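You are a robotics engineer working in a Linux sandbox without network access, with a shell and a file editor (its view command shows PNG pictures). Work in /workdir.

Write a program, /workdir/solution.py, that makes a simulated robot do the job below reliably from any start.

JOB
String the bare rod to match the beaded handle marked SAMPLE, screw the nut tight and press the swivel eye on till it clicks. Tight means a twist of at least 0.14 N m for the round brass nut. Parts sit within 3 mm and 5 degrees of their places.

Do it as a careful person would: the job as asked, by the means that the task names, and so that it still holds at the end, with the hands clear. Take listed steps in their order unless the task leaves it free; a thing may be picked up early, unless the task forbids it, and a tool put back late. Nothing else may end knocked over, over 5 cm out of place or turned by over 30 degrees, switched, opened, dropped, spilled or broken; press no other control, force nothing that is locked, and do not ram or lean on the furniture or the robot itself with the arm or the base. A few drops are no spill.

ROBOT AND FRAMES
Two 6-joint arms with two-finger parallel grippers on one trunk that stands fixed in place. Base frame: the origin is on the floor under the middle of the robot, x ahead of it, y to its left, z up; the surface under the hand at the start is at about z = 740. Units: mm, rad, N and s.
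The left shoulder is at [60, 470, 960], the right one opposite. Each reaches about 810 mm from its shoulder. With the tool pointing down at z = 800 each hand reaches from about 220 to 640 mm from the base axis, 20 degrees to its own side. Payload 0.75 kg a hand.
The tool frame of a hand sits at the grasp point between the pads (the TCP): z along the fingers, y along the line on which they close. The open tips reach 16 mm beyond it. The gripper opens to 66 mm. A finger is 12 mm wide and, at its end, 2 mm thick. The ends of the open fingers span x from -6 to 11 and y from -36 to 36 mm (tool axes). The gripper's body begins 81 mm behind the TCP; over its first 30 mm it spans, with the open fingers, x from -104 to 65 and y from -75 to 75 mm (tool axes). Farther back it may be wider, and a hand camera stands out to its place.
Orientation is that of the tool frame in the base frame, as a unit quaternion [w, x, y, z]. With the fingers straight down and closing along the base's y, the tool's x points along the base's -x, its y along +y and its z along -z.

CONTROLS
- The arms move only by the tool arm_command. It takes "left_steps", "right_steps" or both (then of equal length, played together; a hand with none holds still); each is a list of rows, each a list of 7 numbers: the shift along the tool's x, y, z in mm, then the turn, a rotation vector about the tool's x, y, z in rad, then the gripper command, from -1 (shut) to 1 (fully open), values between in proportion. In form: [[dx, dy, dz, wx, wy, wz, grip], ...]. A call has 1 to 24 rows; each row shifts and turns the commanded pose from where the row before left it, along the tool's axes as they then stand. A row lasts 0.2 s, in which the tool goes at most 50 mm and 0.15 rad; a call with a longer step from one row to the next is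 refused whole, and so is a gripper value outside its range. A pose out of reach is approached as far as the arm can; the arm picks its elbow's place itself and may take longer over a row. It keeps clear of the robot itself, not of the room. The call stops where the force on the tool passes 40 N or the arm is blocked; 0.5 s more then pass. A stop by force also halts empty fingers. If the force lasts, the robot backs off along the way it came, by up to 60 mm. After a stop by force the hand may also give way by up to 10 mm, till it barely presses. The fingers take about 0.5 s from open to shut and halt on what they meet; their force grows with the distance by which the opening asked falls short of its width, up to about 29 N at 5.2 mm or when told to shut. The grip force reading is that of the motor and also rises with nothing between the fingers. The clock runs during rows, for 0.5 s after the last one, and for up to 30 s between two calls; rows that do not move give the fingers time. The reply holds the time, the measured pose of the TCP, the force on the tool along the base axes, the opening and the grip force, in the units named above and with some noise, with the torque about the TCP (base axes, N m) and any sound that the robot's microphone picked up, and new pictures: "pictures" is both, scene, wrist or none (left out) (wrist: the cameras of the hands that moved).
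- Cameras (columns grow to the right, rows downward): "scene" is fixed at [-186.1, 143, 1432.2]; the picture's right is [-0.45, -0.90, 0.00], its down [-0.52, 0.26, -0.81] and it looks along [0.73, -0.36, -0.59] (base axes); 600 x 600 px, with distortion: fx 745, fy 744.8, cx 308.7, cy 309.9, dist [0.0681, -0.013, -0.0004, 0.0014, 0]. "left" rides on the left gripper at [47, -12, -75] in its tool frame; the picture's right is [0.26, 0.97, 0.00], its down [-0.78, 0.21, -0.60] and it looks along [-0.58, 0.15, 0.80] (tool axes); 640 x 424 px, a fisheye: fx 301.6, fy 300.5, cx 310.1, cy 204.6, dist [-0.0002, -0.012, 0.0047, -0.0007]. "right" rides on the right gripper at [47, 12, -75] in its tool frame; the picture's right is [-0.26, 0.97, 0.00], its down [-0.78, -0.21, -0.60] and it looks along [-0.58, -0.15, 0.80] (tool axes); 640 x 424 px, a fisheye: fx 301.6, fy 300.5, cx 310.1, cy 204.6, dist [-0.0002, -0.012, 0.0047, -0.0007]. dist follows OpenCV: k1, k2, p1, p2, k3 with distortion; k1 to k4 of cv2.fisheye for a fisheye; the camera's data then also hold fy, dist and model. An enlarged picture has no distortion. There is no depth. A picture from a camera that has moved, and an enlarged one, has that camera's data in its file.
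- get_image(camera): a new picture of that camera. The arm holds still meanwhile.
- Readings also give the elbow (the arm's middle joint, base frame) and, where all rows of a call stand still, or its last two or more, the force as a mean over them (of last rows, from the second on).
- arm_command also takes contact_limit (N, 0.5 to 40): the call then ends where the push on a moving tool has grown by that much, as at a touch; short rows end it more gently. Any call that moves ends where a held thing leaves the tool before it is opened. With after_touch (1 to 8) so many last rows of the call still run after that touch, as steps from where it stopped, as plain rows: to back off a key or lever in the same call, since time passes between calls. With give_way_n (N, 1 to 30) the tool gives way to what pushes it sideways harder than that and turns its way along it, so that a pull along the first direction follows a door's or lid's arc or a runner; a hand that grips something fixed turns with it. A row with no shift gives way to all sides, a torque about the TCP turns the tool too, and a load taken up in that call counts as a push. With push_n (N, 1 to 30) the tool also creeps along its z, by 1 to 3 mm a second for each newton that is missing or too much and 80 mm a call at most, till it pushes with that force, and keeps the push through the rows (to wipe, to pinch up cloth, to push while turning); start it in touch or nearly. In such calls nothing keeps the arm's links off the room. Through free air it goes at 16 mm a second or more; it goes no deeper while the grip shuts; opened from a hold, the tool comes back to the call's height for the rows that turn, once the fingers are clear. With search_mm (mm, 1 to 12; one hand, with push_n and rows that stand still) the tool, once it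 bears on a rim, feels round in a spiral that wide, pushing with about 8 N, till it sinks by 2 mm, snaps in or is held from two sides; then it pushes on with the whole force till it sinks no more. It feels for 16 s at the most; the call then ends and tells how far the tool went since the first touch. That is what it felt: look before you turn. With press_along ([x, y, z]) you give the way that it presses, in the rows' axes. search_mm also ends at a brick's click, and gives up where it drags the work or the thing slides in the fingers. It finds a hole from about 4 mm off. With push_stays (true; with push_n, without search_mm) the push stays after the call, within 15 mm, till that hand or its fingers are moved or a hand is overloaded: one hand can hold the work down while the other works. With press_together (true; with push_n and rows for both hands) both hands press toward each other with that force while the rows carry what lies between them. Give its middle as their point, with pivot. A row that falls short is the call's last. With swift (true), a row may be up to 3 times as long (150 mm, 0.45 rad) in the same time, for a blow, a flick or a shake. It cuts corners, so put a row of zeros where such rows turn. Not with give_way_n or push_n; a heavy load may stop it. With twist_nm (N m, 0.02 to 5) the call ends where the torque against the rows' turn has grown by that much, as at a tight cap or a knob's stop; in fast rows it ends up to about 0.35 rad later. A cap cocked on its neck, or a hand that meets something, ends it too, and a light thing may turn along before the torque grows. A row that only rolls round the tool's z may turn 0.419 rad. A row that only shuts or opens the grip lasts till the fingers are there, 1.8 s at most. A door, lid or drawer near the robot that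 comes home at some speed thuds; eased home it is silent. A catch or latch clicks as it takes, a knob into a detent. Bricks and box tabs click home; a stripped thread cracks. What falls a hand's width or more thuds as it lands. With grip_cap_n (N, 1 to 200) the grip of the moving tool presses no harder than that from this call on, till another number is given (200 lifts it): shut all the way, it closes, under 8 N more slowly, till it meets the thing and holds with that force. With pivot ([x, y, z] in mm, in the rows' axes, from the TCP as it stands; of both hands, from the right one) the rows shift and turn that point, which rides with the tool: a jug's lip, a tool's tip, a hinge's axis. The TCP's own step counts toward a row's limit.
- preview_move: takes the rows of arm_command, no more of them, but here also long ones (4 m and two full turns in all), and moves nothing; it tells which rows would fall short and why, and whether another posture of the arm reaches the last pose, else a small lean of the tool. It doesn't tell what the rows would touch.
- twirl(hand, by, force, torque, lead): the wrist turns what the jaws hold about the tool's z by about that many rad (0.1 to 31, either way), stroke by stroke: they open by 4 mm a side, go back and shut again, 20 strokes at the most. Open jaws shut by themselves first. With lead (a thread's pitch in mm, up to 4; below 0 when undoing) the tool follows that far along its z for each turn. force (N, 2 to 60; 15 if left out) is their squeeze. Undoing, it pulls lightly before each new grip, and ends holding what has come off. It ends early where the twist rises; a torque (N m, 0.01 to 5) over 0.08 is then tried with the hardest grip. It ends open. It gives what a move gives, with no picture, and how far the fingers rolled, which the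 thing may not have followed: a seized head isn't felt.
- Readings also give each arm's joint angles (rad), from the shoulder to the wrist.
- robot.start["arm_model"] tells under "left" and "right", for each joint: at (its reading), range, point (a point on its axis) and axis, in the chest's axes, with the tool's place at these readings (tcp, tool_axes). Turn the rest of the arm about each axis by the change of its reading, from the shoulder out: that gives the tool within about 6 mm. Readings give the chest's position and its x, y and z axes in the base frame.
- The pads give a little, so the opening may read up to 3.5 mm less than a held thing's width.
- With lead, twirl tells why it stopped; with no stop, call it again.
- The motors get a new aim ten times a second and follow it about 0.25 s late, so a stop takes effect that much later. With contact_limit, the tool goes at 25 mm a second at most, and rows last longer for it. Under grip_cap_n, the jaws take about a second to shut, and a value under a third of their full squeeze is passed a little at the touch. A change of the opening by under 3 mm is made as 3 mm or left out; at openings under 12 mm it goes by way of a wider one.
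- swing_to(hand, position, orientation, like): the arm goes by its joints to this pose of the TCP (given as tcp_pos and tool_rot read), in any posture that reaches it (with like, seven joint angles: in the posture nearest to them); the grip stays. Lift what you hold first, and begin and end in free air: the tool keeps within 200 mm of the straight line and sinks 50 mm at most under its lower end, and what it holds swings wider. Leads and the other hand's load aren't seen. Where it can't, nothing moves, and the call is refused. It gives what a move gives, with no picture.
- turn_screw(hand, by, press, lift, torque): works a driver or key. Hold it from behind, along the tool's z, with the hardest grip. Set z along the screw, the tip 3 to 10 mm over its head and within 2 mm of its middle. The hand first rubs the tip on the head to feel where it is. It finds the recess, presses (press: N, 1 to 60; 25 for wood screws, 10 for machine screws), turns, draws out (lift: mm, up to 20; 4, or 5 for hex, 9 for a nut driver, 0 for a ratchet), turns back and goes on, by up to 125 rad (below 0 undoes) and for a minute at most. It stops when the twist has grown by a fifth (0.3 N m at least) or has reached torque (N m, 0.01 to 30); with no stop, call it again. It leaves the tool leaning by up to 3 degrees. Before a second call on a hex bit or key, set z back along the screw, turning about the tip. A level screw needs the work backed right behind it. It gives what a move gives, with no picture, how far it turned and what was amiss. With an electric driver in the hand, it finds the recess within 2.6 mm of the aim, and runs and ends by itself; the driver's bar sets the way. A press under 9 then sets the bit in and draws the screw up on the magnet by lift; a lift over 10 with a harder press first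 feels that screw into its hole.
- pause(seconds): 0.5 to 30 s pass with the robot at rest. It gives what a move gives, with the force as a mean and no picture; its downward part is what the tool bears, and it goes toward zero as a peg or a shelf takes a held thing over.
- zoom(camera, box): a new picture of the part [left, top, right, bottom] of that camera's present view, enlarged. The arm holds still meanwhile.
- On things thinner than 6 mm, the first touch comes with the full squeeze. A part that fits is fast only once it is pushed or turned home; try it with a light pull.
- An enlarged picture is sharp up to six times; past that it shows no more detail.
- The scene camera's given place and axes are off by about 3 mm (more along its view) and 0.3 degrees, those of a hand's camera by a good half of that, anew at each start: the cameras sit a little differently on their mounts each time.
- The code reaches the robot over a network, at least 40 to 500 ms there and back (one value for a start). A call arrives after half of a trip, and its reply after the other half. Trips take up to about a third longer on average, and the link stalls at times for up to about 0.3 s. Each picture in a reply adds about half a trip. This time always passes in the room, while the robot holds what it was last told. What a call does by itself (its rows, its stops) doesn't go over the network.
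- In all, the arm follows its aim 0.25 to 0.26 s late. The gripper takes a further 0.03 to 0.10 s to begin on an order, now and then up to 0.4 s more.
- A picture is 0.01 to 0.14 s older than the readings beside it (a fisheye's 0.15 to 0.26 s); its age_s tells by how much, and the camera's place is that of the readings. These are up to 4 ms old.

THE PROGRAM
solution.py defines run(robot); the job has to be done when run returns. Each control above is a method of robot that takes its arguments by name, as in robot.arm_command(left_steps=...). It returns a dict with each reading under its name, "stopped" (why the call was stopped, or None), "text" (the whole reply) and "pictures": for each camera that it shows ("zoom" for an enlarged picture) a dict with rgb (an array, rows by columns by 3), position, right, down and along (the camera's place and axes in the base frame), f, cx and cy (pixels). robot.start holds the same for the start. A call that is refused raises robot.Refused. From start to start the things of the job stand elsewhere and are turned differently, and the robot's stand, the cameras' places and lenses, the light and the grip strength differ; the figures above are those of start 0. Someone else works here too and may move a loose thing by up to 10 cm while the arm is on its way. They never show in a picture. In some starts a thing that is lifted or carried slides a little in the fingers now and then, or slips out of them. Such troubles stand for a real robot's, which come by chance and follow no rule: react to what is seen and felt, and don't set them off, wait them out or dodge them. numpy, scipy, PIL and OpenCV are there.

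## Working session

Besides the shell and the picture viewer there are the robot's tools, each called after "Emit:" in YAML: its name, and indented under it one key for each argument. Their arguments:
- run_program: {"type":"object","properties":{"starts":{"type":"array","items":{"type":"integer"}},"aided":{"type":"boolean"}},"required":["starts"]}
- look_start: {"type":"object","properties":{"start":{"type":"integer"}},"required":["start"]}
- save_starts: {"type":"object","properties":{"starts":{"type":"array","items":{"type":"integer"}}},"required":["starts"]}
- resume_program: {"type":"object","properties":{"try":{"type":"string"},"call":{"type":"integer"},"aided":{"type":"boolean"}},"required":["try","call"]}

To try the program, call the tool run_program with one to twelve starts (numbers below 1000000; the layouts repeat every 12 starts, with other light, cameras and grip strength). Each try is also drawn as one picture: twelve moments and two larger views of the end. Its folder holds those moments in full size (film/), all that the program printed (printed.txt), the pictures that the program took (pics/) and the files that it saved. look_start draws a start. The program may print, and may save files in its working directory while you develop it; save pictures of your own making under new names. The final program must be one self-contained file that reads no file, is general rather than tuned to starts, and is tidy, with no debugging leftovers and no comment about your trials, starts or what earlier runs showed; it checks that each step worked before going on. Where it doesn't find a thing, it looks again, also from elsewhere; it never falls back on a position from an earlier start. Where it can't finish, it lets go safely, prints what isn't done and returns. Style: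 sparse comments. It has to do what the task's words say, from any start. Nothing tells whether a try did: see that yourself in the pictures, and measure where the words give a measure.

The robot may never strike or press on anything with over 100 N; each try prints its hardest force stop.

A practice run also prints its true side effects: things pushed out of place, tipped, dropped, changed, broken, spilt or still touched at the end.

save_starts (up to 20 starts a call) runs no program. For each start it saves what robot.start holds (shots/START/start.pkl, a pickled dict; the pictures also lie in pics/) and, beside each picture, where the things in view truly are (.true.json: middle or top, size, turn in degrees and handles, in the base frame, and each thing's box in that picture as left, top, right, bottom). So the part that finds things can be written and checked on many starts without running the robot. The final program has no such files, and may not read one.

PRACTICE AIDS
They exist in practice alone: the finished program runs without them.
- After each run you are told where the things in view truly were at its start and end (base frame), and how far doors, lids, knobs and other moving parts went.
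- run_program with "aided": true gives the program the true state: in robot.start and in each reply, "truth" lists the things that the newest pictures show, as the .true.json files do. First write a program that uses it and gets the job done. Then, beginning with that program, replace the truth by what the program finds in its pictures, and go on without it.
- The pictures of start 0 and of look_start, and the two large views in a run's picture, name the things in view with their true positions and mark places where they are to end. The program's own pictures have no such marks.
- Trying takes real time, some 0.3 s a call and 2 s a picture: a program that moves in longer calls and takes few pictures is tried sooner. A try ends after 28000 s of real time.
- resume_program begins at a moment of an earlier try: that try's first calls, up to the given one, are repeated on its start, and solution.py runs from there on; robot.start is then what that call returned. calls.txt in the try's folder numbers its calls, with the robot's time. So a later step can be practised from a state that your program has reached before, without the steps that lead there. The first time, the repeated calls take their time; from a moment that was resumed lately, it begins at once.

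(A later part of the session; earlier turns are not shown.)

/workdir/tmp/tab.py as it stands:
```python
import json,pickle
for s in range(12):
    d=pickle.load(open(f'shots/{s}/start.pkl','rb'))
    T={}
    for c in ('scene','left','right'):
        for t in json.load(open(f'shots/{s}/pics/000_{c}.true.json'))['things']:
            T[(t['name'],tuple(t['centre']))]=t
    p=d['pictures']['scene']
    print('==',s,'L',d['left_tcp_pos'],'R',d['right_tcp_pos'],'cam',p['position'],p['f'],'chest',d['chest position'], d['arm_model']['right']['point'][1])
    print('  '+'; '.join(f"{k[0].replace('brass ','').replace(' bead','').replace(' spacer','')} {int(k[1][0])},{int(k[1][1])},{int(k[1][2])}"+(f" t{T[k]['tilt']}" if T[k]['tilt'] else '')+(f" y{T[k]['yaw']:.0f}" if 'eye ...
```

```bash
cd /workdir && cat src/h_work.py
```

```text
# ---------------------------------------------------------------- the work

FREE_RUN = {"nut": 13.0, "eye": 7.0}
JOINT_STIFFNESS = np.array([43, 265, 227, 30, 37, 10.4]) * 1e3


class Job(Bench):

    # -- picking up and putting down

    def candidates(self, wanted, least):
        def cost(part):
            return (self.main.distance(part.pose.p) / 500 + len(part.failed) - 8 * min(part.score, 0.65)
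                    - 3 * wanted.up * part.pose.z[Z] * (part.form == "cup"))
        return sorted((part for part in self.parts if str(part) == str(wanted) and part.score > least), key=cost)

    def choose(self, wanted):
        def found():
            return any(part.form != "cup" or wanted.up * part.pose.z[Z] > -0.5 or part.failed for part in self.candidates(wanted, SURE))

        self.search(found, [part.pose.p for part in self.candidates(wanted, 0.3)[:3]])
        if not self.candidates(wanted, LIKELY):
            raise Stuck(f"no {wanted} was found")
        return self.candidates(wanted, LIKELY)[0]

    def inspect(self, arm, part, radius, wide=False):
        """Looks at a part with a hand camera and updates its pose; returns balls on the raised ground about it."""
        view, name, was = arm.look(part.skin.mean(0), radius), str(part), part.pose.p
        seen, part.score = refit(view, part, 10), 0.0
        if wide or seen.score < SURE:
            for other in self.note(view, 12):
                if str(other) == name and norm(other.pose.p - was) < 32 and other.score > seen.score + 0.05:
                    seen = other
        dbg('  inspect', REC.n, part, seen.score, seen.pose.p, seen.pose.p - was, np.degrees(angle(seen.pose.z, UP)))
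        if seen.score < max(LIKELY, part.score - 0.05):
            self.parts = [p for p in self.parts if p.score > 0]
            self.lost = was
            raise Setback(f"the {name} is not where it was")
        raised = raised_ground(view, seen)
        if not part.mark or part.mark[0] is not arm or norm(seen.pose.p - was) > 10:
            part.mark = arm, Mark(seen.pose.p, 20)
            if seen.flat and raised is not None:
                part.mark[1].prior[Z], part.mark[1].doubt[Z] = BENCH - seen.shape.foot, 0.7
        if seen.score > 0.65:
            arm.sight(part.mark[1], seen.pose.p, norm(seen.pose.p - view.pose.p) / 150)
            if seen.flat:
                arm.plumb(seen.axis, 0.02)
        moved = arm.calibrate()
        part.colour, part.form, part.pose, part.score = seen.colour, seen.form, moved @ seen.pose, seen.score
        self.parts += [part] * (part not in self.parts)
        dbg('   calib', arm.offset * 100, arm.shoulder - arm.motors.shoulder, part.pose.p, 'raised', None if raised is None else len(raised))
        return balls([] if raised is None else moved(raised), 1.5)

    def grasp_for(self, arm, part, up, ground=balls([], 0), slack=6.0, near=None):
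        down = -up * part.pose.z if up else -part.axis
        at_rod = self.main.upright(self.tip + 28 * UP + 18 * heading(self.main.azimuth(self.tip)), 0)
        least = 1.2 * angle(at_rod.z, -UP) * (arm is self.main)

        def bias(axes):
            lean = np.arccos(np.clip(axes[..., Z] @ down, -1, 1))
            again = sum(abs(axes[..., Y] @ tried[:, Y]) > 0.9 for hand, tried in part.failed if hand is arm)
            return (0.25 if part.form == "eye" else 1.0) * np.minimum(lean ** 2, 1.5 * lean) + 3 * (lean < least - 0.01) + 0.7 * again

        grasp = plan_grasp(arm, part, self.solid(arm, part), ground, bias, slack, near)
        dbg('  grasp', arm.name, *([grasp.cost, grasp.opening, arm.joints(grasp.over(part)), 'lean', angle(grasp.R[:, Z], -UP), least] if grasp else []))
        return grasp

    def approach(self, arm, part, up, grasp):
        """Brings the open fingers about a part, looking anew as they come nearer."""
        arm.jaws = 56.0
        for height, radius in ((80, 70), (45, 45)):
            self.go(arm, grasp.over(part, height), part)
            was = part.pose
            ground = self.inspect(arm, part, radius, wide=height > 50)
            if part.form == "cup" and up * part.pose.z[Z] < -0.5 < up * was.z[Z]:
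                raise Setback("that cup lies the other way up")
            grasp = self.grasp_for(arm, part, up, ground, 1.0, arm.q)
            if not grasp:
                raise Setback(f"there is no room to take the {part}")
        self.go(arm, grasp.over(part, 45), part)
        arm.jaws = grasp.opening
        arm.line(grasp.over(part, part.skin[:, Z].max() - part.pose.p[Z] + 14), 7)
        was, score = part.pose, part.score
        self.inspect(arm, part, 30)
        if max(score, part.score) < SURE and not part.failed:
            raise Setback(f"that may not be the {part}")
        if norm(was.p - part.pose.p) > 7 or abs(was.z @ part.pose.z) < 0.97:
            raise Setback(f"the {part} has moved")
        arm.settle(grasp.over(part, 9), across=1.5, along=3, tries=2)
        arm.line(grasp.over(part, 3.5), 4, rest=0)
        arm.settle(grasp.over(part), across=1.5, pace=3, tries=4)

    def take(self, arm, part, up, grasp):
        try:
            self.approach(arm, part, up, grasp)
            tool = arm.tool
            arm.set_jaws(0.0)
            dbg('  closed', REC.n, arm.opening)
            if not arm.holds(part.shape):
                raise Setback(f"the fingers missed the {part}")
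        except Setback:
            part.failed.append((arm, arm.tool.R))
            raise
        hold = tool.inverse() @ part.pose
        self.parts.remove(part)
        arm.load = Part(part.colour, part.form, Pose(hold.p * [1, 0, 1], hold.R), part.score, up or np.copysign(1, part.pose.z[Z]))
        arm.line(tool.shifted(45 * UP), 9)
        self.check_load(arm)

    def check_load(self, arm, view=None):
        """Finds how the load sits between the fingers."""
        load, tool = arm.load, arm.tool
        view = view or arm.look(tool(load.skin.mean(0)), load.shape.extent + 8)
        seen = refit(view, Part(load.colour, load.form, tool @ load.pose), 4)
        if seen.score < 0.7:
            for tilt, x, z in ((0, 4, 0), (0, -4, 0), (0, 0, 5), (0.4, 0, 0), (-0.4, 0, 0), (0.8, 0, 0), (-0.8, 0, 0)):
                pose = tool @ load.pose.turned(about(Y, tilt)).shifted([x, 0, z])
                seen = surest(seen, refit(view, Part(load.colour, load.form, pose), 4))
        hold = tool.inverse() @ seen.pose
        dbg('  load', REC.n, seen.score, arm.opening, hold.p, hold.p - load.pose.p, np.degrees(angle(hold.z, load.pose.z)), hold.z)
        load.score = seen.score
        if seen.score > 0.35:
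            load.pose = hold

    def free_spots(self, arm):
        """Bare places on the bench that this arm and the main one reach well, the best first."""
        solid = self.solid(arm)
        taken = np.vstack([self.cells[~self.bare], solid[solid[:, Z] < BENCH + 30, :3]])
        room = cKDTree(taken[:, :2]).query(self.cells[:, :2])[0]
        cost = 6 * shortfall(room, 65) + np.maximum(0, 300 - self.cells[:, X]) ** 2 / 5000
        for hand, easy in ((arm, 590), (self.main, 550)):
            away = np.linalg.norm((self.cells - hand.shoulder)[:, :2], axis=1)
            cost += (np.maximum(0, away - easy) ** 2 + np.maximum(0, 400 - away) ** 2) / 8000
        for foot in (self.rod, self.sample):
            cost += np.maximum(0, 140 - np.linalg.norm(self.cells - foot, axis=1)) ** 2 / 2500
        cost[room < 26] = np.inf
        while np.isfinite(cost.min()):
            spot = self.cells[cost.argmin()]
            cost[np.linalg.norm(self.cells - spot, axis=1) < 50] = np.inf
            yield spot

    def plan_put(self, arm, spot):
        """The tool's pose that lays the load on a spot, as nearly the right way up as can be; or None."""
        load, solid, best = arm.load, self.solid(arm), (np.inf, None)
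        if load.form == "eye":
            lies = [(0, about(X, 1.8)), (0, about(X, -1.8))]
        else:
            lies = [(abs(tilt), about(Y, tilt) @ load.mouth.R.T @ load.pose.R) for tilt in (0, 0.25, -0.25, 1.5, -1.5, 1.7, -1.7, np.pi)]
        for (cost, R), yaw in product(lies, np.arange(24) * np.pi / 12):
            pose = Pose(spot - (load.shape.skin @ R[Z]).min() * UP, about(Z, yaw) @ R) @ load.pose.inverse()
            postures = [arm.joints(pose.shifted(height * UP)) for height in (0, 50)]
            cost = 4 * cost + 2 * shortfall(arm.ease(postures).min(), 0.45)
            if arm.ease(postures).min() > 0.02 and cost < best[0]:
                gaps, lowest = arm.gaps(postures, arm.opening + 14, solid)
                cost += 5 * shortfall(gaps.min(), 25) + 0.1 * norm((postures[1] - arm.q)[[3, 5]])
                if gaps.min() > 6 and lowest[:, FINGER_BOXES:].min() > BENCH + 12 and cost < best[0]:
                    best = cost, pose.shifted(max(0, BENCH + 0.5 - lowest.min()) * UP)
        return best[1]

    def put_down(self, arm):
        pose = next(filter(None, (self.plan_put(arm, spot) for spot in islice(self.free_spots(arm), 6))), None)
        if not pose:
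            raise Stuck(f"there is no place to put the {arm.load} down")
        dbg('  put', pose.p, arm.joints(pose))
        self.go(arm, pose.shifted(50 * UP))
        arm.line(pose.shifted(7 * UP), 8, rest=0)
        arm.line(pose.shifted(-1.5 * UP), 2.5, learn=0)
        self.parts.append(Part(arm.load.colour, arm.load.form, arm.tool @ arm.load.pose, 0.9))
        arm.let_go()
        arm.line(pose.shifted(50 * UP), 10, rest=0)

    def pick(self, wanted):
        """Picks a part up with the main hand or, where that reaches it badly, with the other."""
        part = self.choose(wanted)
        dbg('== fetch', part, part.pose.p, part.score, 'call', REC.n, 't', REC.t)
        self.park(self.helper)
        arm, grasp = self.main, self.grasp_for(self.main, part, wanted.up)
        if not grasp or grasp.cost > 3:
            self.park(self.main)
            other = self.grasp_for(self.helper, part, wanted.up)
            if other and (not grasp or other.cost + 3 < grasp.cost):
                arm, grasp = self.helper, other
        if not grasp:
            part.failed.append((None, None))
            self.lost = part.pose.p
            raise Setback(f"the {part} can't be reached")
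        if not arm.sightings:
            self.sight_stand(arm, Mark(self.rod, 1.5), 0.0)
        self.take(arm, part, wanted.up, grasp)

    def fetch(self, wanted):
        """Gets a part into the main hand, held so that it can go onto the rod; returns the plan for that."""
        for _ in range(5):
            if not (self.main.load or self.helper.load):
                self.pick(wanted)
            if self.main.load and self.main.load.score > 0.35 and (plan := self.plan_mount()):
                return plan
            self.put_down(self.main if self.main.load else self.helper)
        raise Setback(f"no good hold of the {wanted} was found")

    # -- stringing

    def over_rod(self, yaw, height):
        """The tool's pose that has the load's mouth at a height over the rod's tip."""
        return Pose(self.tip + height * UP, about(Z, yaw)) @ self.main.load.mouth.inverse()

    def peek(self, yaw, height):
        """Like over_rod, but so far aside that the camera sees the tip past the load and the fingers."""
        arm, pose = self.main, self.over_rod(yaw, height)
        fingers = [np.linspace((9, y, 16), (24, y, -45), 20) for y in (-arm.opening / 2, arm.opening / 2)]
        blind = np.vstack([arm.load.skin, *fingers])
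        for aside, way in product(range(0, 30, 2), (0, 0.8, -0.8, 1.6, -1.6)):
            tool = pose.shifted(aside * heading(yaw + way))
            if sight_gap(self.tip, tool(arm.mount.p), balls(tool(blind), 0)) > 5.5:
                break
        return tool

    def plan_mount(self):
        """The best yaw of the hand about the rod, and how far down it the hand can take the load; or None."""
        arm, solid, best = self.main, self.solid(self.main), (np.inf, None)
        deepest = FREE_RUN.get(arm.load.form, self.tip[Z] - self.stack - 4)
        for yaw in arm.azimuth(self.tip) + np.arange(-12, 12) * np.pi / 12:
            poses = [self.peek(yaw, 22), self.peek(yaw, 12), self.over_rod(yaw, 22)]
            for depth in {min(deepest, depth) for depth in (70, 45, 25)}:
                postures = [arm.joints(pose) for pose in (*poses, self.over_rod(yaw, -depth))]
                ease = arm.ease(postures).min()
                if ease > 0.03 and (gap := arm.gaps(postures, arm.opening, solid)[0][:, FINGER_BOXES + 2:].min()) > 8:
                    cost = 2 * shortfall(ease, 0.6) + 5 * shortfall(gap, 25) + 0.05 * norm(postures[0][[3, 5]]) ** 2 - depth / 100
                    best = min(best, (cost, (yaw, depth)))
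        dbg('  mount', best)
        return best[1]

    def line_up(self, yaw):
        """Brings the load's mouth just over the rod's tip."""
        arm = self.main
        self.tip_mark = Mark(self.tip_mark.p, [3, 3, 1.5])
        self.go(arm, self.peek(yaw, 22))
        for height, spread in ((None, 6), (12, 2)):
            if height:
                arm.line(self.peek(yaw, height), 6)
            view = arm.look((self.tip + arm.tool(arm.load.pose.p)) / 2, arm.load.shape.extent + 18)
            self.check_load(arm, view)
            if arm.load.score < 0.35:
                raise Setback(f"the {arm.load} is not seen in the hand")
            for body in arm.load.shape.bodies:
                view.paint(view.hidden, (arm.tool @ arm.load.pose)(body * 1.04))
            self.find_tip(view, spread)
        arm.line(self.over_rod(yaw, 8), 5, rest=0)
        arm.settle(self.over_rod(yaw, 3), arm.load.mouth.p, along=2, pace=3)

    def lower(self, yaw, depth):
        """Takes the load down the rod; the soft arm stays behind if the bore has missed the tip or binds."""
        arm, mouth = self.main, self.main.load.mouth.p
        for down in sorted({min(depth, down) for down in (2, 8, 14, depth)}):
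            pose = self.over_rod(yaw, -down)
            arm.line(pose, 2.5 if down < 15 else 6, learn=0.2)
            lag = arm.tool(mouth) - pose(mouth)
            dbg('  down', REC.n, down, lag, arm.force)
            if down > 2 and lag[Z] > down - 3 or norm(lag[:2]) > 6:
                raise Setback(f"the {arm.load} did not go onto the rod")

    def spot(self, view, part):
        """Seeks a part near its place on the rod, and updates its pose if it is there."""
        poses = [part.pose.turned(about(Z, a)) for a in np.arange(12 if part.form == "eye" else 1) * np.pi / 12]
        pose, score = max((locate(view, part.shape, pose, 5, 2) for pose in poses), key=lambda seen: seen[1])
        if part.form == "eye":
            pose = fit(view, part.shape, pose, (2, *CLOSE), 4, 0.1)
            score = support(view, part.shape, pose)
        inside = (silhouette(view, part.shape, pose) > 0) & (view.hidden[::2, ::2] == 0)
        filled = view.mask(part.colour, *GLARE.get(part.colour, ()))[inside].sum() / (inside.sum() + 1)
        dbg('  spot', REC.n, part, score, filled, pose.p - part.pose.p, pose.z)
        if score > 0.48 and filled > 0.25:
            part.pose = pose
            return True

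    def on_rod(self, part):
        """Whether a part is seen at its place on the rod, from here or from either side."""
        arm, middle = self.main, part.skin.mean(0)
        views = (self.face(arm, middle, heading(arm.azimuth(middle) + side) - UP, 220, 40) for side in (0.9, -0.9, 0))
        return self.spot(arm.look(middle, 40), part) or any(view and self.spot(view, part) for view in views)

    def string(self, part):
        arm = self.main
        yaw, depth = self.fetch(part)
        away = self.over_rod(yaw, 22)
        try:
            self.line_up(yaw)
            self.lower(yaw, depth)
        except Setback:
            self.take_stock()
            if arm.load or norm((arm.tool(ENDS) - self.tip)[:2]) > 40:
                raise
        arm.let_go()
        arm.line(arm.tool @ Pose(-45 * UP) if part.form == "eye" else away, 10)
        foot = self.tip[Z] - FREE_RUN[part.form] if part.form in FREE_RUN else self.stack
        part.pose = Pose([*self.tip[:2], foot - part.shape.foot], FLIP if part.up < 0 else None)
        below, self.stack = self.stack, foot + round(part.shape.height)
        if not self.on_rod(part):
            self.stack, self.lost = below, self.rod
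            raise Setback(f"the {part} is not on the rod")

    # -- the nut

    def stroke(self, sweep, pace, grip, twist, pads):
        """Grips the nut and turns it; returns whether the given twist (N m) was reached."""
        arm = self.main
        arm.take_aim()
        arm.roll(-sweep / 2)
        pose = arm.upright(self.tip - 17 * UP, -sweep / 2, pads)
        if norm(arm.tool(pads) - pose(pads)) > 1.3:
            arm.settle(pose, pads, across=1.0, pace=3)
        arm.set_jaws(0.0, grip)
        if not arm.holds(SHAPES["nut"]):
            raise Setback("the fingers missed the nut")
        stopped = arm.roll(sweep / 2, pace, twist_nm=twist)
        dbg('  stroke', REC.n, twist, stopped, arm.q[5] + sweep / 2, arm.opening, arm.tool(pads) - pose(pads), arm.moment)
        reached = stopped and "torque" in stopped and arm.holds(SHAPES["nut"])
        arm.set_jaws(32.0)
        return reached

    def tighten(self, nut):
        arm = self.main
        arm.jaws = 36.0
        self.go(arm, arm.upright(self.tip + 14 * UP, 0))
        if not self.spot(arm.look(nut.pose.p, 30), nut):
            raise Setback("the nut is not seen on the rod")
        self.tip[:2] = nut.pose.p[:2]
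        arm.line(arm.upright(self.tip - 12 * UP, 0, (0, 0, 16)), 5)
        for _ in range(16):
            if self.stroke(5.4, 0.4, 10, 0.08, (0, 0, 16)):
                self.stroke(0.9, 0.04, 200, 0.23, (3, 0, 16))
                if any(self.stroke(0.9, 0.04, 200, twist, (3, 0, 16)) for twist in (0.2, 0.18, 0.16)):
                    break
        else:
            raise Setback("the nut does not come tight")
        self.stack, self.top = self.tip[Z] - 10, CROWN
        self.lift_clear(arm)

    # -- the eye

    def comes_off(self):
        """Pulls lightly at the gripped eye: if it is fast, the handle comes along and stays still in the hand's picture."""
        arm, tool = self.main, self.main.tool
        shoulder = tool.inverse()(self.tip - 19 * UP + 11 * unit((arm.camera.pose.p - self.tip) * [1, 1, 0]))
        before = arm.look(tool(shoulder), 20)
        arm.settle(tool.shifted(5 * UP), across=3, along=2, pace=2, tries=2)
        after = arm.look(arm.tool(shoulder), 20)
        pixel = after.project(arm.tool(shoulder))
        arm.line(tool.shifted(-2 * UP), 2, learn=0)
        scale = before.scale(tool(shoulder))
        half = int(5 * scale)
        patch = cv2.getRectSubPix(before.rgb, (2 * half + 1,) * 2, before.project(tool(shoulder)).tolist())
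        place = cv2.minMaxLoc(cv2.matchTemplate(after.rgb, patch, cv2.TM_CCOEFF_NORMED))[3]
        dbg('  pull', REC.n, (np.add(place, half) - pixel) / scale)
        return norm(np.add(place, half) - pixel) > 0.7 * scale

    def press(self, eye):
        """Takes the eye's ring between the fingers and presses on its socket with their ends."""
        arm = self.main
        arm.jaws = 40.0
        for height in (48, 28):
            roll = (arm.azimuth(eye.pose.p) - np.arctan2(*eye.pose.R[1::-1, X]) + np.pi / 2) % np.pi - np.pi / 2
            pose = arm.upright(eye.pose.p + height * UP, roll)
            self.go(arm, pose) if height > 40 else arm.line(pose, 6)
            if not self.spot(arm.look(eye.skin.mean(0), 35), eye):
                raise Setback("the eye is not seen on the rod")
        arm.jaws = 22.0
        arm.settle(arm.upright(eye.pose.p + 8.5 * UP, roll), pace=4)
        arm.set_jaws(0.0, 6)
        dbg('  ring', REC.n, arm.opening)
        if not 2 < arm.opening < 8:
            raise Setback("the fingers missed the eye's ring")
        arm.line(arm.tool.shifted(-2 * UP), 2, learn=0)
        aim, per_newton, arm.heard = arm.aim, arm.jacobian(arm.q, arm.tool(ENDS))[Z] / JOINT_STIFFNESS, []
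        for force in range(6, 46, 3):
            arm.send([aim - force * per_newton] * 2)
            dbg('  press', REC.n, force, arm.force, arm.tool(ENDS) - eye.pose.p, arm.opening)
            clicked = any(word in sound for sound in arm.heard for word in ("click", "snap"))
            if clicked or norm(arm.force) > 33:
                break
        arm.send(list(np.linspace(arm.aim, aim, 5)))
        if self.comes_off() and not clicked:
            raise Setback("the eye did not click")
        arm.set_jaws(30.0)
        self.lift_clear(arm)

    # -- setbacks

    def lift_clear(self, arm):
        ends = arm.tool(ENDS)
        at_rod = self.tip is not None and norm((ends - self.tip)[:2]) < 30
        rise = (max(self.tip[Z], self.stack) + 22 if at_rod else BENCH + 50) - ends[Z]
        if rise > 3:
            arm.line(arm.in_reach(arm.tool.shifted(rise * UP)), 6, learn=0)

    def take_stock(self):
        reply = self.robot.pause(seconds=0.5)
        for arm in self.arms:
            arm.read(reply)
            if arm.load and arm.opening < 4:
                arm.load, self.lost = None, arm.tool.p

    def recover(self):
        """Frees the hands after a setback, and looks where a part has gone missing."""
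        self.take_stock()
        for arm in self.arms:
            if not arm.load and arm.jaws == 0:
                arm.let_go()
            self.lift_clear(arm)
        if self.lost is not None:
            self.last_seen, self.lost = self.lost, None
            self.look_down(self.last_seen)

    def attempt(self, step, *details, tries=8):
        reason = None
        for _ in range(tries):
            try:
                if reason:
                    self.recover()
                return step(*details)
            except (Setback, self.robot.Refused) as trouble:
                reason = trouble
                dbg('SETBACK', REC.n, trouble)
                save(self)
        raise Stuck(reason)

    def leave(self):
        self.lost = None
        self.recover()
        for arm in self.arms:
            if arm.load:
                self.put_down(arm)
        for arm in self.arms:
            self.park(arm)


def run(robot):
    job = Job(robot)
    to_do = ["string the rod", "tighten the nut", "press the eye on"]
    try:
        job.attempt(job.raise_hands, tries=2)
        beads = [Part(colour, FORMS[colour][0]) for colour in job.attempt(job.survey, tries=3)]
        for part in (Part("brass", "cup", up=1), *beads, Part("brass", "cup", up=-1)):
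            job.attempt(job.string, part)
            save(job)
        for part, fasten in ((Part("brass", "nut"), job.tighten), (Part("brass", "eye", up=1), job.press)):
            to_do.pop(0)
            job.attempt(job.string, part)
            save(job)
            job.attempt(fasten, part, tries=4)
            save(job)
    except Stuck as reason:
        print(f"Not done: {', '.join(to_do)} ({reason}).")
    try:
        job.attempt(job.leave, tries=3)
    except Stuck as reason:
        print(f"The hands could not be taken clear ({reason}).")
```

```bash
cd /workdir && cat mk.sh dev/rec.py dev/vis.py show.py && ls dev tmp | head -80 && cat tmp/t29.py
```

```text
#!/bin/sh
# usage: mk.sh [dev files]; builds the development solution.py
cd /workdir && cat src/*.py "$@" dev/rec.py > solution.py && python3 -m py_compile solution.py


import pickle as _pickle, time as _time, traceback as _tb
np.set_printoptions(precision=2, suppress=True, linewidth=200)
_LOG = open('trace.txt', 'w')
def dbg(*a):
    print(*[round(float(v), 2) if isinstance(v, (float, np.floating)) else v for v in a], file=_LOG, flush=True)
class Rec:
    def __init__(s, robot):
        s._r = robot; s.start = robot.start; s.Refused = robot.Refused; s.n = 0; s.truth = robot.start.get('truth')
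        s.log = [(0, 'start', {}, s._strip(robot.start))]; s.t = 0
    def _strip(s, r):
        d = {k: v for k, v in r.items() if k != 'pictures'}
        d['pictures'] = {c: {k: v for k, v in p.items() if k != 'rgb'} for c, p in (r.get('pictures') or {}).items()}
        return d
    def __getattr__(s, name):
        def call(**kw):
            s.n += 1
            try: r = getattr(s._r, name)(**kw)
            except s.Refused as e:
                dbg('  #', s.n, name, 'REFUSED', e); raise
            s.log.append((s.n, name, kw, s._strip(r))); s.t = r.get('t', s.t)
            if r.get('truth'): s.truth = r['truth']
            extra = [l for l in r['text'].split('\n') if not l.startswith(('left_', 'right_', 't:', 'chest', 'stops so far')) and 'times; it has' not in l and l != 'taken' and 'joints allow' not in l]
            if extra: dbg('  #', s.n, name, *extra)
            return r
        return call
def save(job):
    r = job.robot; keep = [(a.robot, a.lens) for a in job.arms]; job.robot = None
    for a in job.arms: a.robot = None; a.lens = dict(a.lens, rgb=np.zeros((1, 1, 3), 'uint8'))
    class P(_pickle.Pickler):
        def persistent_id(s, o): return o.__name__ if isinstance(o, type) and globals().get(o.__name__) is o and o.__module__ == Pose.__module__ else None
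    with open(f'job{REC.n}.pkl', 'wb') as f: P(f).dump(job)
    job.robot = r
    for a, k in zip(job.arms, keep): a.robot, a.lens = k
def restore(path, robot):
    class U(_pickle.Unpickler):
        def persistent_load(s, n): return globals()[n]
    job = U(open(path, 'rb')).load(); job.robot = robot
    for a in job.arms: a.robot = robot; a.lens['rgb'] = np.zeros((424, 640, 3), 'uint8')
    return job
_run = run
def run(robot):
    global REC
    REC = Rec(robot); t = _time.time()
    try: _run(REC)
    except Exception:
        dbg(_tb.format_exc()); raise
    finally:
        dbg('real', _time.time() - t, 'cpu', _time.process_time()); _pickle.dump(REC.log, open('log.pkl', 'wb'))
import sys, json, glob, pickle, os
import numpy as np, cv2
from PIL import Image
np.set_printoptions(precision=2, suppress=True, linewidth=200)
_src = ''.join(open(f).read() for f in sorted(glob.glob('/workdir/src/*.py')))
open('/workdir/tmp/_sol.py', 'w').write(_src)
exec(compile(_src, '/workdir/tmp/_sol.py', 'exec'))
def dbg(*a): pass
def pic(path):
    path = path[:-4] if path.endswith('.png') else path
    d = json.load(open(path + '.json')); d['rgb'] = np.asarray(Image.open(path + '.png').convert('RGB')); return d
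def load(path): return View(pic(path))
def overlay(view, items, size=None, crop=None):
    im = view.rgb.copy(); k = 2
    im = cv2.resize(im, None, fx=k, fy=k, interpolation=cv2.INTER_CUBIC)
    for shape, pose in items:
        _, px, _, outer = drawn(view, shape, pose)
        for p, o in zip((px + 0.5) * k - 0.5, outer):
            if np.abs(p).max() < 5000: cv2.circle(im, (int(p[0] * 16), int(p[1] * 16)), 40, (255, 0, 255) if o else (0, 255, 255), -1, cv2.LINE_AA, 4)
    if crop:
        c = view.project(items[0][1].p) * k; r = crop * view.scale(items[0][1].p) * k
        im = cv2.getRectSubPix(im, (int(2 * r), int(2 * r)), tuple(float(x) for x in c))
    if size: im = cv2.resize(im, (size, int(size * im.shape[0] / im.shape[1])), interpolation=cv2.INTER_AREA)
    return im
def label(im, text):
    im = np.ascontiguousarray(im)
    for i, t in enumerate(text.split('\n')):
        cv2.putText(im, t, (3, 13 + 14 * i), 0, 0.42, (0, 0, 0), 3, cv2.LINE_AA); cv2.putText(im, t, (3, 13 + 14 * i), 0, 0.42, (255, 255, 0), 1, cv2.LINE_AA)
    return im
def mosaic(ims, cols, out='/workdir/tmp/a.png'):
    h = max(i.shape[0] for i in ims); w = max(i.shape[1] for i in ims)
    W = np.zeros((h * -(-len(ims) // cols), w * cols, 3), np.uint8)
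    for k, i in enumerate(ims): W[k // cols * h:k // cols * h + i.shape[0], k % cols * w:k % cols * w + i.shape[1]] = i
    Image.fromarray(W).save(out)
KINDS={'brass end cup':('cup','brass'),'brown bead':('bead','brown'),'black bead':('bead','black'),'yellow bead':('bead','yellow'),'long red bead':('long','red'),'cream spacer':('spacer','cream'),'teal spacer':('spacer','teal'),'pink spacer':('spacer','pink'),'round brass nut':('nut','brass'),'swivel eye':('eye','brass')}
def truth_of(d):
    T={}
    for n,name,kw,r in pickle.load(open(d+'/log.pkl','rb')):
        for t in r.get('truth') or []:
            if not any(k[0]==t['name'] and norm(np.array(k[1])-t['centre'])<5 for k in T): T[t['name'],tuple(t['centre'])]=t
    return list(T.values())
def pics_of(d):
    """(file, camera, last reading) for each picture after the start"""
    fs=[f for f in sorted(glob.glob(d+'/pics/*.png'),key=lambda f:int(os.path.basename(f).split('_')[0])) if '/000_' not in f]; out=[]; last=None
    for n,name,kw,r in pickle.load(open(d+'/log.pkl','rb')):
        if 'right_tcp_pos' in r: last=r
        if name in ('zoom','get_image') and len(out)<len(fs): out.append((fs[len(out)],kw['camera'],dict(last,n=n)))
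    return out
class Stub:
    def __init__(s, d):
        s.d = d; s.pics = {r['n']: f for f, c, r in pics_of(d)}; s.n = 0; s.t = 0
        s.start = dict(pickle.load(open(d + '/log.pkl', 'rb'))[0][3])
        s.start['pictures'] = {c: dict(p, rgb=np.zeros((600, 600, 3) if c == 'scene' else (424, 640, 3), 'uint8')) for c, p in s.start['pictures'].items()}
    def zoom(s, camera, box): return {'pictures': {'zoom': pic(s.pics[s.n])}}
def restore(d, n):
    global REC
    class U(pickle.Unpickler):
        def persistent_load(s, n): return globals()[n]
    job = U(open(f'{d}/job{n}.pkl', 'rb')).load(); REC = job.robot = Stub(d); REC.n = n
    for a in job.arms: a.robot = REC; a.lens['rgb'] = np.zeros((424, 640, 3), 'uint8')
    return job
def saves(d): return sorted(int(f.split('job')[-1][:-4]) for f in glob.glob(d + '/job*.pkl'))
"""usage: show.py cols cell run:call ..."""
import sys; exec(open('/workdir/dev/vis.py').read())
cols,cell=int(sys.argv[1]),int(sys.argv[2]); ims=[]; last=None
for a in sys.argv[3:]:
    if ':' in a: last,a=a.split(':')
    r,s=last.split('_'); d=f'/workdir/runs/{int(r):03d}_start{s}'
    f={r['n']:f for f,c,r in pics_of(d)}[int(a)]
    ims.append(label(cv2.resize(pic(f)['rgb'],(cell,cell),interpolation=cv2.INTER_AREA),f'{last}:{a}'))
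mosaic(ims,cols)
dev:
aid.py
base0.py
e1.py
e2.py
e3.py
e4.py
e5.py
e6.py
e7.py
e8.py
rec.py
tr.py
vis.py

tmp:
E.pkl
E5.pkl
E6.pkl
S.pkl
_sol.py
a.png
b.png
fits.pkl
o.txt
o1.txt
o2.txt
old.py
sc0.png
sc1.png
src_before_024
t1.py
t10.py
t11.py
t12.py
t13.py
t14.py
t2.py
t20.py
t21.py
t22.py
t23.py
t24.py
t25.py
t26.py
t27.py
t28.py
t29.py
t3.py
t4.py
t5.py
t6.py
t7.py
t8.py
t9.py
tab.py
exec(open('dev/vis.py').read())
from scipy.optimize import least_squares
def view_at(d,n0,n):
    job=restore(d,n0); arm=job.main; L=pickle.load(open(d+'/log.pkl','rb'))
    arm.read([r for k,_,_,r in L[:n] if 'right_tcp_pos' in r][-1]); REC.n=n
    return job,arm.look(job.tip,30)
if __name__=='__main__':
    ims=[]
    for s,n0,ns in ((0,611,(602,604)),(11,501,(492,494)),(1,689,(688,))):
        for n in ns:
            job,v=view_at(f'runs/024_start{s}',n0,n)
            p,sc=locate(v,CROWN,Pose(job.tip),6,6); im=overlay(v,[(CROWN,p.shifted(-7*UP)@Pose(7*UP))],320,22); ims.append(label(im,f'{s}:{n} {sc:.2f}'))
    for s in (0,11):
        d=f'runs/024_start{s}'
        for f,c,r in pics_of(d)[-2:]: ims.append(label(cv2.resize(pic(f)['rgb'],(320,320),interpolation=cv2.INTER_AREA),f"{s}:{r['n']}"))
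    ims.append(cv2.resize(v.rgb//(1+v.hidden[...,None])+np.uint8([80,0,0])*v.hidden[...,None],(320,320)))
    mosaic(ims,5)
```

```bash
cd /workdir; python3 tmp/tab.py | head -70
```

```text
== 0 L [287.4, 20.9, 1070.3] R [283.7, -348.0, 1078.0] cam [-186.1  143.  1432.2] 745.0 chest [0.1, -0.1, 960.0] [60.0, -470.0, 0.0]
  bare handle rod 465,-270,860 y-90; black 536,-635,749; black 630,-212,749; end cup 455,-525,754 t180; end cup 644,-267,746; brown 392,-328,749; brown 444,-400,757; cream 516,-129,752; cream 551,-338,744; long red 591,-464,763; round nut 574,-259,744; swivel eye 573,78,746 t103 y134; teal 259,-187,744; teal 294,-385,744
== 1 L [368.2, 197.0, 1018.0] R [275.0, -87.0, 1065.5] cam [-326.4  338.6 1218.4] 573.6 chest [0.2, -0.0, 960.2] [60.0, -470.0, 0.0]
  bare handle rod 465,-70,860 y-90; black 370,-233,757; black 559,-70,749; end cup 283,138,746; end cup 395,-352,754 t180; brown 365,-100,749; brown 533,-165,749; cream 303,81,744; cream 357,82,744; long red 584,72,763; round nut 498,-417,744; swivel eye 408,-11,746 t103 y95; teal 439,-155,744; teal 517,134,752; yellow 483,91,757
== 2 L [348.7, 50.5, 1016.0] R [350.8, -225.1, 1042.2] cam [-232.9  289.3 1411.8] 627.4 chest [0.0, -0.3, 960.0] [60.0, -470.0, 0.0]
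  bare handle rod 465,-170,860 y-90; black 342,-168,749; black 730,-302,749; end cup 343,77,746; end cup 456,-440,754 t180; brown 280,-179,749; brown 402,155,749; cream 391,-213,744; cream 599,-13,752; long red 477,-74,755; round nut 600,-165,744; swivel eye 466,-219,749 t85 y165; teal 553,-36,750 t35; teal 649,-118,744; yellow 486,7,757
== 3 L [338.0, 99.1, 1017.4] R [356.7, -216.9, 1070.2] cam [-104.8  226.  1494.9] 633.1 chest [0.1, 0.2, 959.8] [60.0, -470.0, 0.0]
  bare handle rod 465,-170,860 y-90; bead board 405,8,744; black 344,-265,749; black 592,-85,749; end cup 309,0,750 t50; end cup 455,-425,754 t180; brown 543,-201,749; brown 675,-150,749; cream 451,-50,752; cream 680,-408,744; long red 530,-429,763; round nut 488,-506,744; swivel eye 345,163,746 t103 y-15; teal 354,-477,744; teal 391,-202,744
== 4 L [370.4, 192.2, 1017.6] R [272.3, -95.0, 1087.6] cam [ 273.1  329.5 1861.4] 746.9 chest [0.1, -0.0, 959.9] [60.0, -470.0, 0.0]
  bead board 500,139,744; black 414,-41,752 t25; black 557,-395,749 t180; end cup 455,-325,754 t180; end cup 572,72,754; brown 548,-139,749; brown 636,131,749; cream 498,9,744; cream 561,233,750 t40; long red 681,-279,755; round nut 298,-131,744; swivel eye 252,68,746 t103 y103; teal 420,270,744; teal 597,-57,744; yellow 441,77,757
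== 5 L [351.3, 27.0, 1015.6] R [321.7, -267.4, 1124.2] cam [ -65.8  150.8 1598.8] 574.8 chest [0.2, -0.0, 960.0] [60.0, -470.0, 0.0]
  black 570,-600,753 t39; black 682,-195,749; end cup 451,-570,754 t180; end cup 550,-27,754; brown 349,-194,749; brown 573,-237,749; cream 572,-333,744; cream 663,-459,744; long red 308,-491,755; round nut 403,-328,744; swivel eye 361,23,746 t103 y-96; teal 294,-384,744; teal 458,-52,752
== 6 L [364.4, 203.3, 1018.2] R [337.2, -101.1, 1017.0] cam [ 563.6  430.7 2170.2] 817.8 chest [0.1, 0.1, 959.9] [60.0, -470.0, 0.0]
  bare handle rod 465,-70,860 y-90; black 284,132,749; black 628,-290,749; end cup 398,-344,754 t180; end cup 578,161,754; brown 482,-151,749; brown 517,-210,757; cream 549,-139,744; cream 589,-61,744; long red 334,42,755; round nut 393,-102,744; swivel eye 312,-18,746 t103 y-152; teal 486,-375,752; teal 499,233,750 t37; yellow 460,84,757
== 7 L [282.0, 61.5, 1062.0] R [355.0, -219.6, 1044.0] cam [ 530.3  149.6 1842.3] 600.1 chest [0.1, -0.1, 960.1] [60.0, -470.0, 0.0]
  bare handle rod 465,-270,860 y-90; black 544,-280,749; black 573,-173,753 t38; end cup 379,47,746; end cup 409,-583,754 t180; brown 526,-205,749; brown 644,-113,749; cream 357,-276,744; cream 614,-424,744; long red 550,-345,755; round nut 482,-366,744; swivel eye 548,76,746 t103 y158; teal 424,-370,744; teal 606,-244,744; yellow 455,-135,757
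== 8 L [333.4, 116.4, 1017.0] R [362.7, -206.1, 1017.9] cam [ 749.   267.1 1827.7] 693.7 chest [0.1, -0.0, 959.9] [60.0, -470.0, 0.0]
  bare handle rod 465,-170,860 y-90; black 364,-327,749; black 635,-200,752 t26; end cup 455,-425,754 t180; end cup 554,157,746; brown 483,-54,757; brown 588,-386,757; cream 552,20,752; cream 720,-323,744; long red 316,-427,755; round nut 601,-282,752; swivel eye 475,-220,750 t120 y-29; teal 609,-56,744; teal 645,-428,744; yellow 410,-68,757
== 9 L [341.0, 90.1, 1017.0] R [402.7, -227.6, 1017.7] cam [ -52.3  423.8 2038.8] 791.5 chest [0.0, 0.0, 960.0] [60.0, -470.0, 0.0]
  bare handle rod 465,-220,860 y-90; black 364,-233,749; end cup 461,-475,754 t180; end cup 596,126,746; brown 318,-259,749; brown 691,-173,749; cream 342,-172,744; cream 510,-231,749 t28; finished sample handle 650,-305,875; long red 540,-10,763; round nut 318,-420,744; swivel eye 601,-177,746 t103 y-2; teal 341,81,744; yellow 462,-76,757
== 10 L [332.3, 118.3, 1018.0] R [349.4, -229.0, 1054.5] cam [-371.6  664.1 1659.8] 817.8 chest [-0.0, -0.1, 960.1] [60.0, -470.0, 0.0]
  bare handle rod 465,-170,860 y-90; black 420,173,749; black 595,-263,749; end cup 254,-28,746; end cup 349,-361,754 t180; brown 358,94,749; brown 718,-404,749; cream 358,-109,744; cream 427,-243,752; long red 547,-133,755; pink 412,-305,752; round nut 375,-37,744; swivel eye 650,-91,746 t103 y175; teal 361,-191,744; teal 399,-509,744
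== 11 L [349.4, 45.0, 1015.9] R [325.1, -261.9, 1093.0] cam [-240.8  331.1 1447.7] 817.8 chest [0.0, 0.0, 960.0] [60.0, -470.0, 0.0]
  bead board 430,-62,744; black 482,-322,753 t38; black 553,-345,749; end cup 357,85,746; end cup 475,-546,754 t180; brown 278,-401,749; brown 657,-172,749; cream 541,-269,744; cream 555,-625,744; long red 502,-130,763; round nut 534,-217,744; swivel eye 653,-229,746 t103 y98; teal 364,20,752; teal 598,-266,744; yellow 369,-121,757
```

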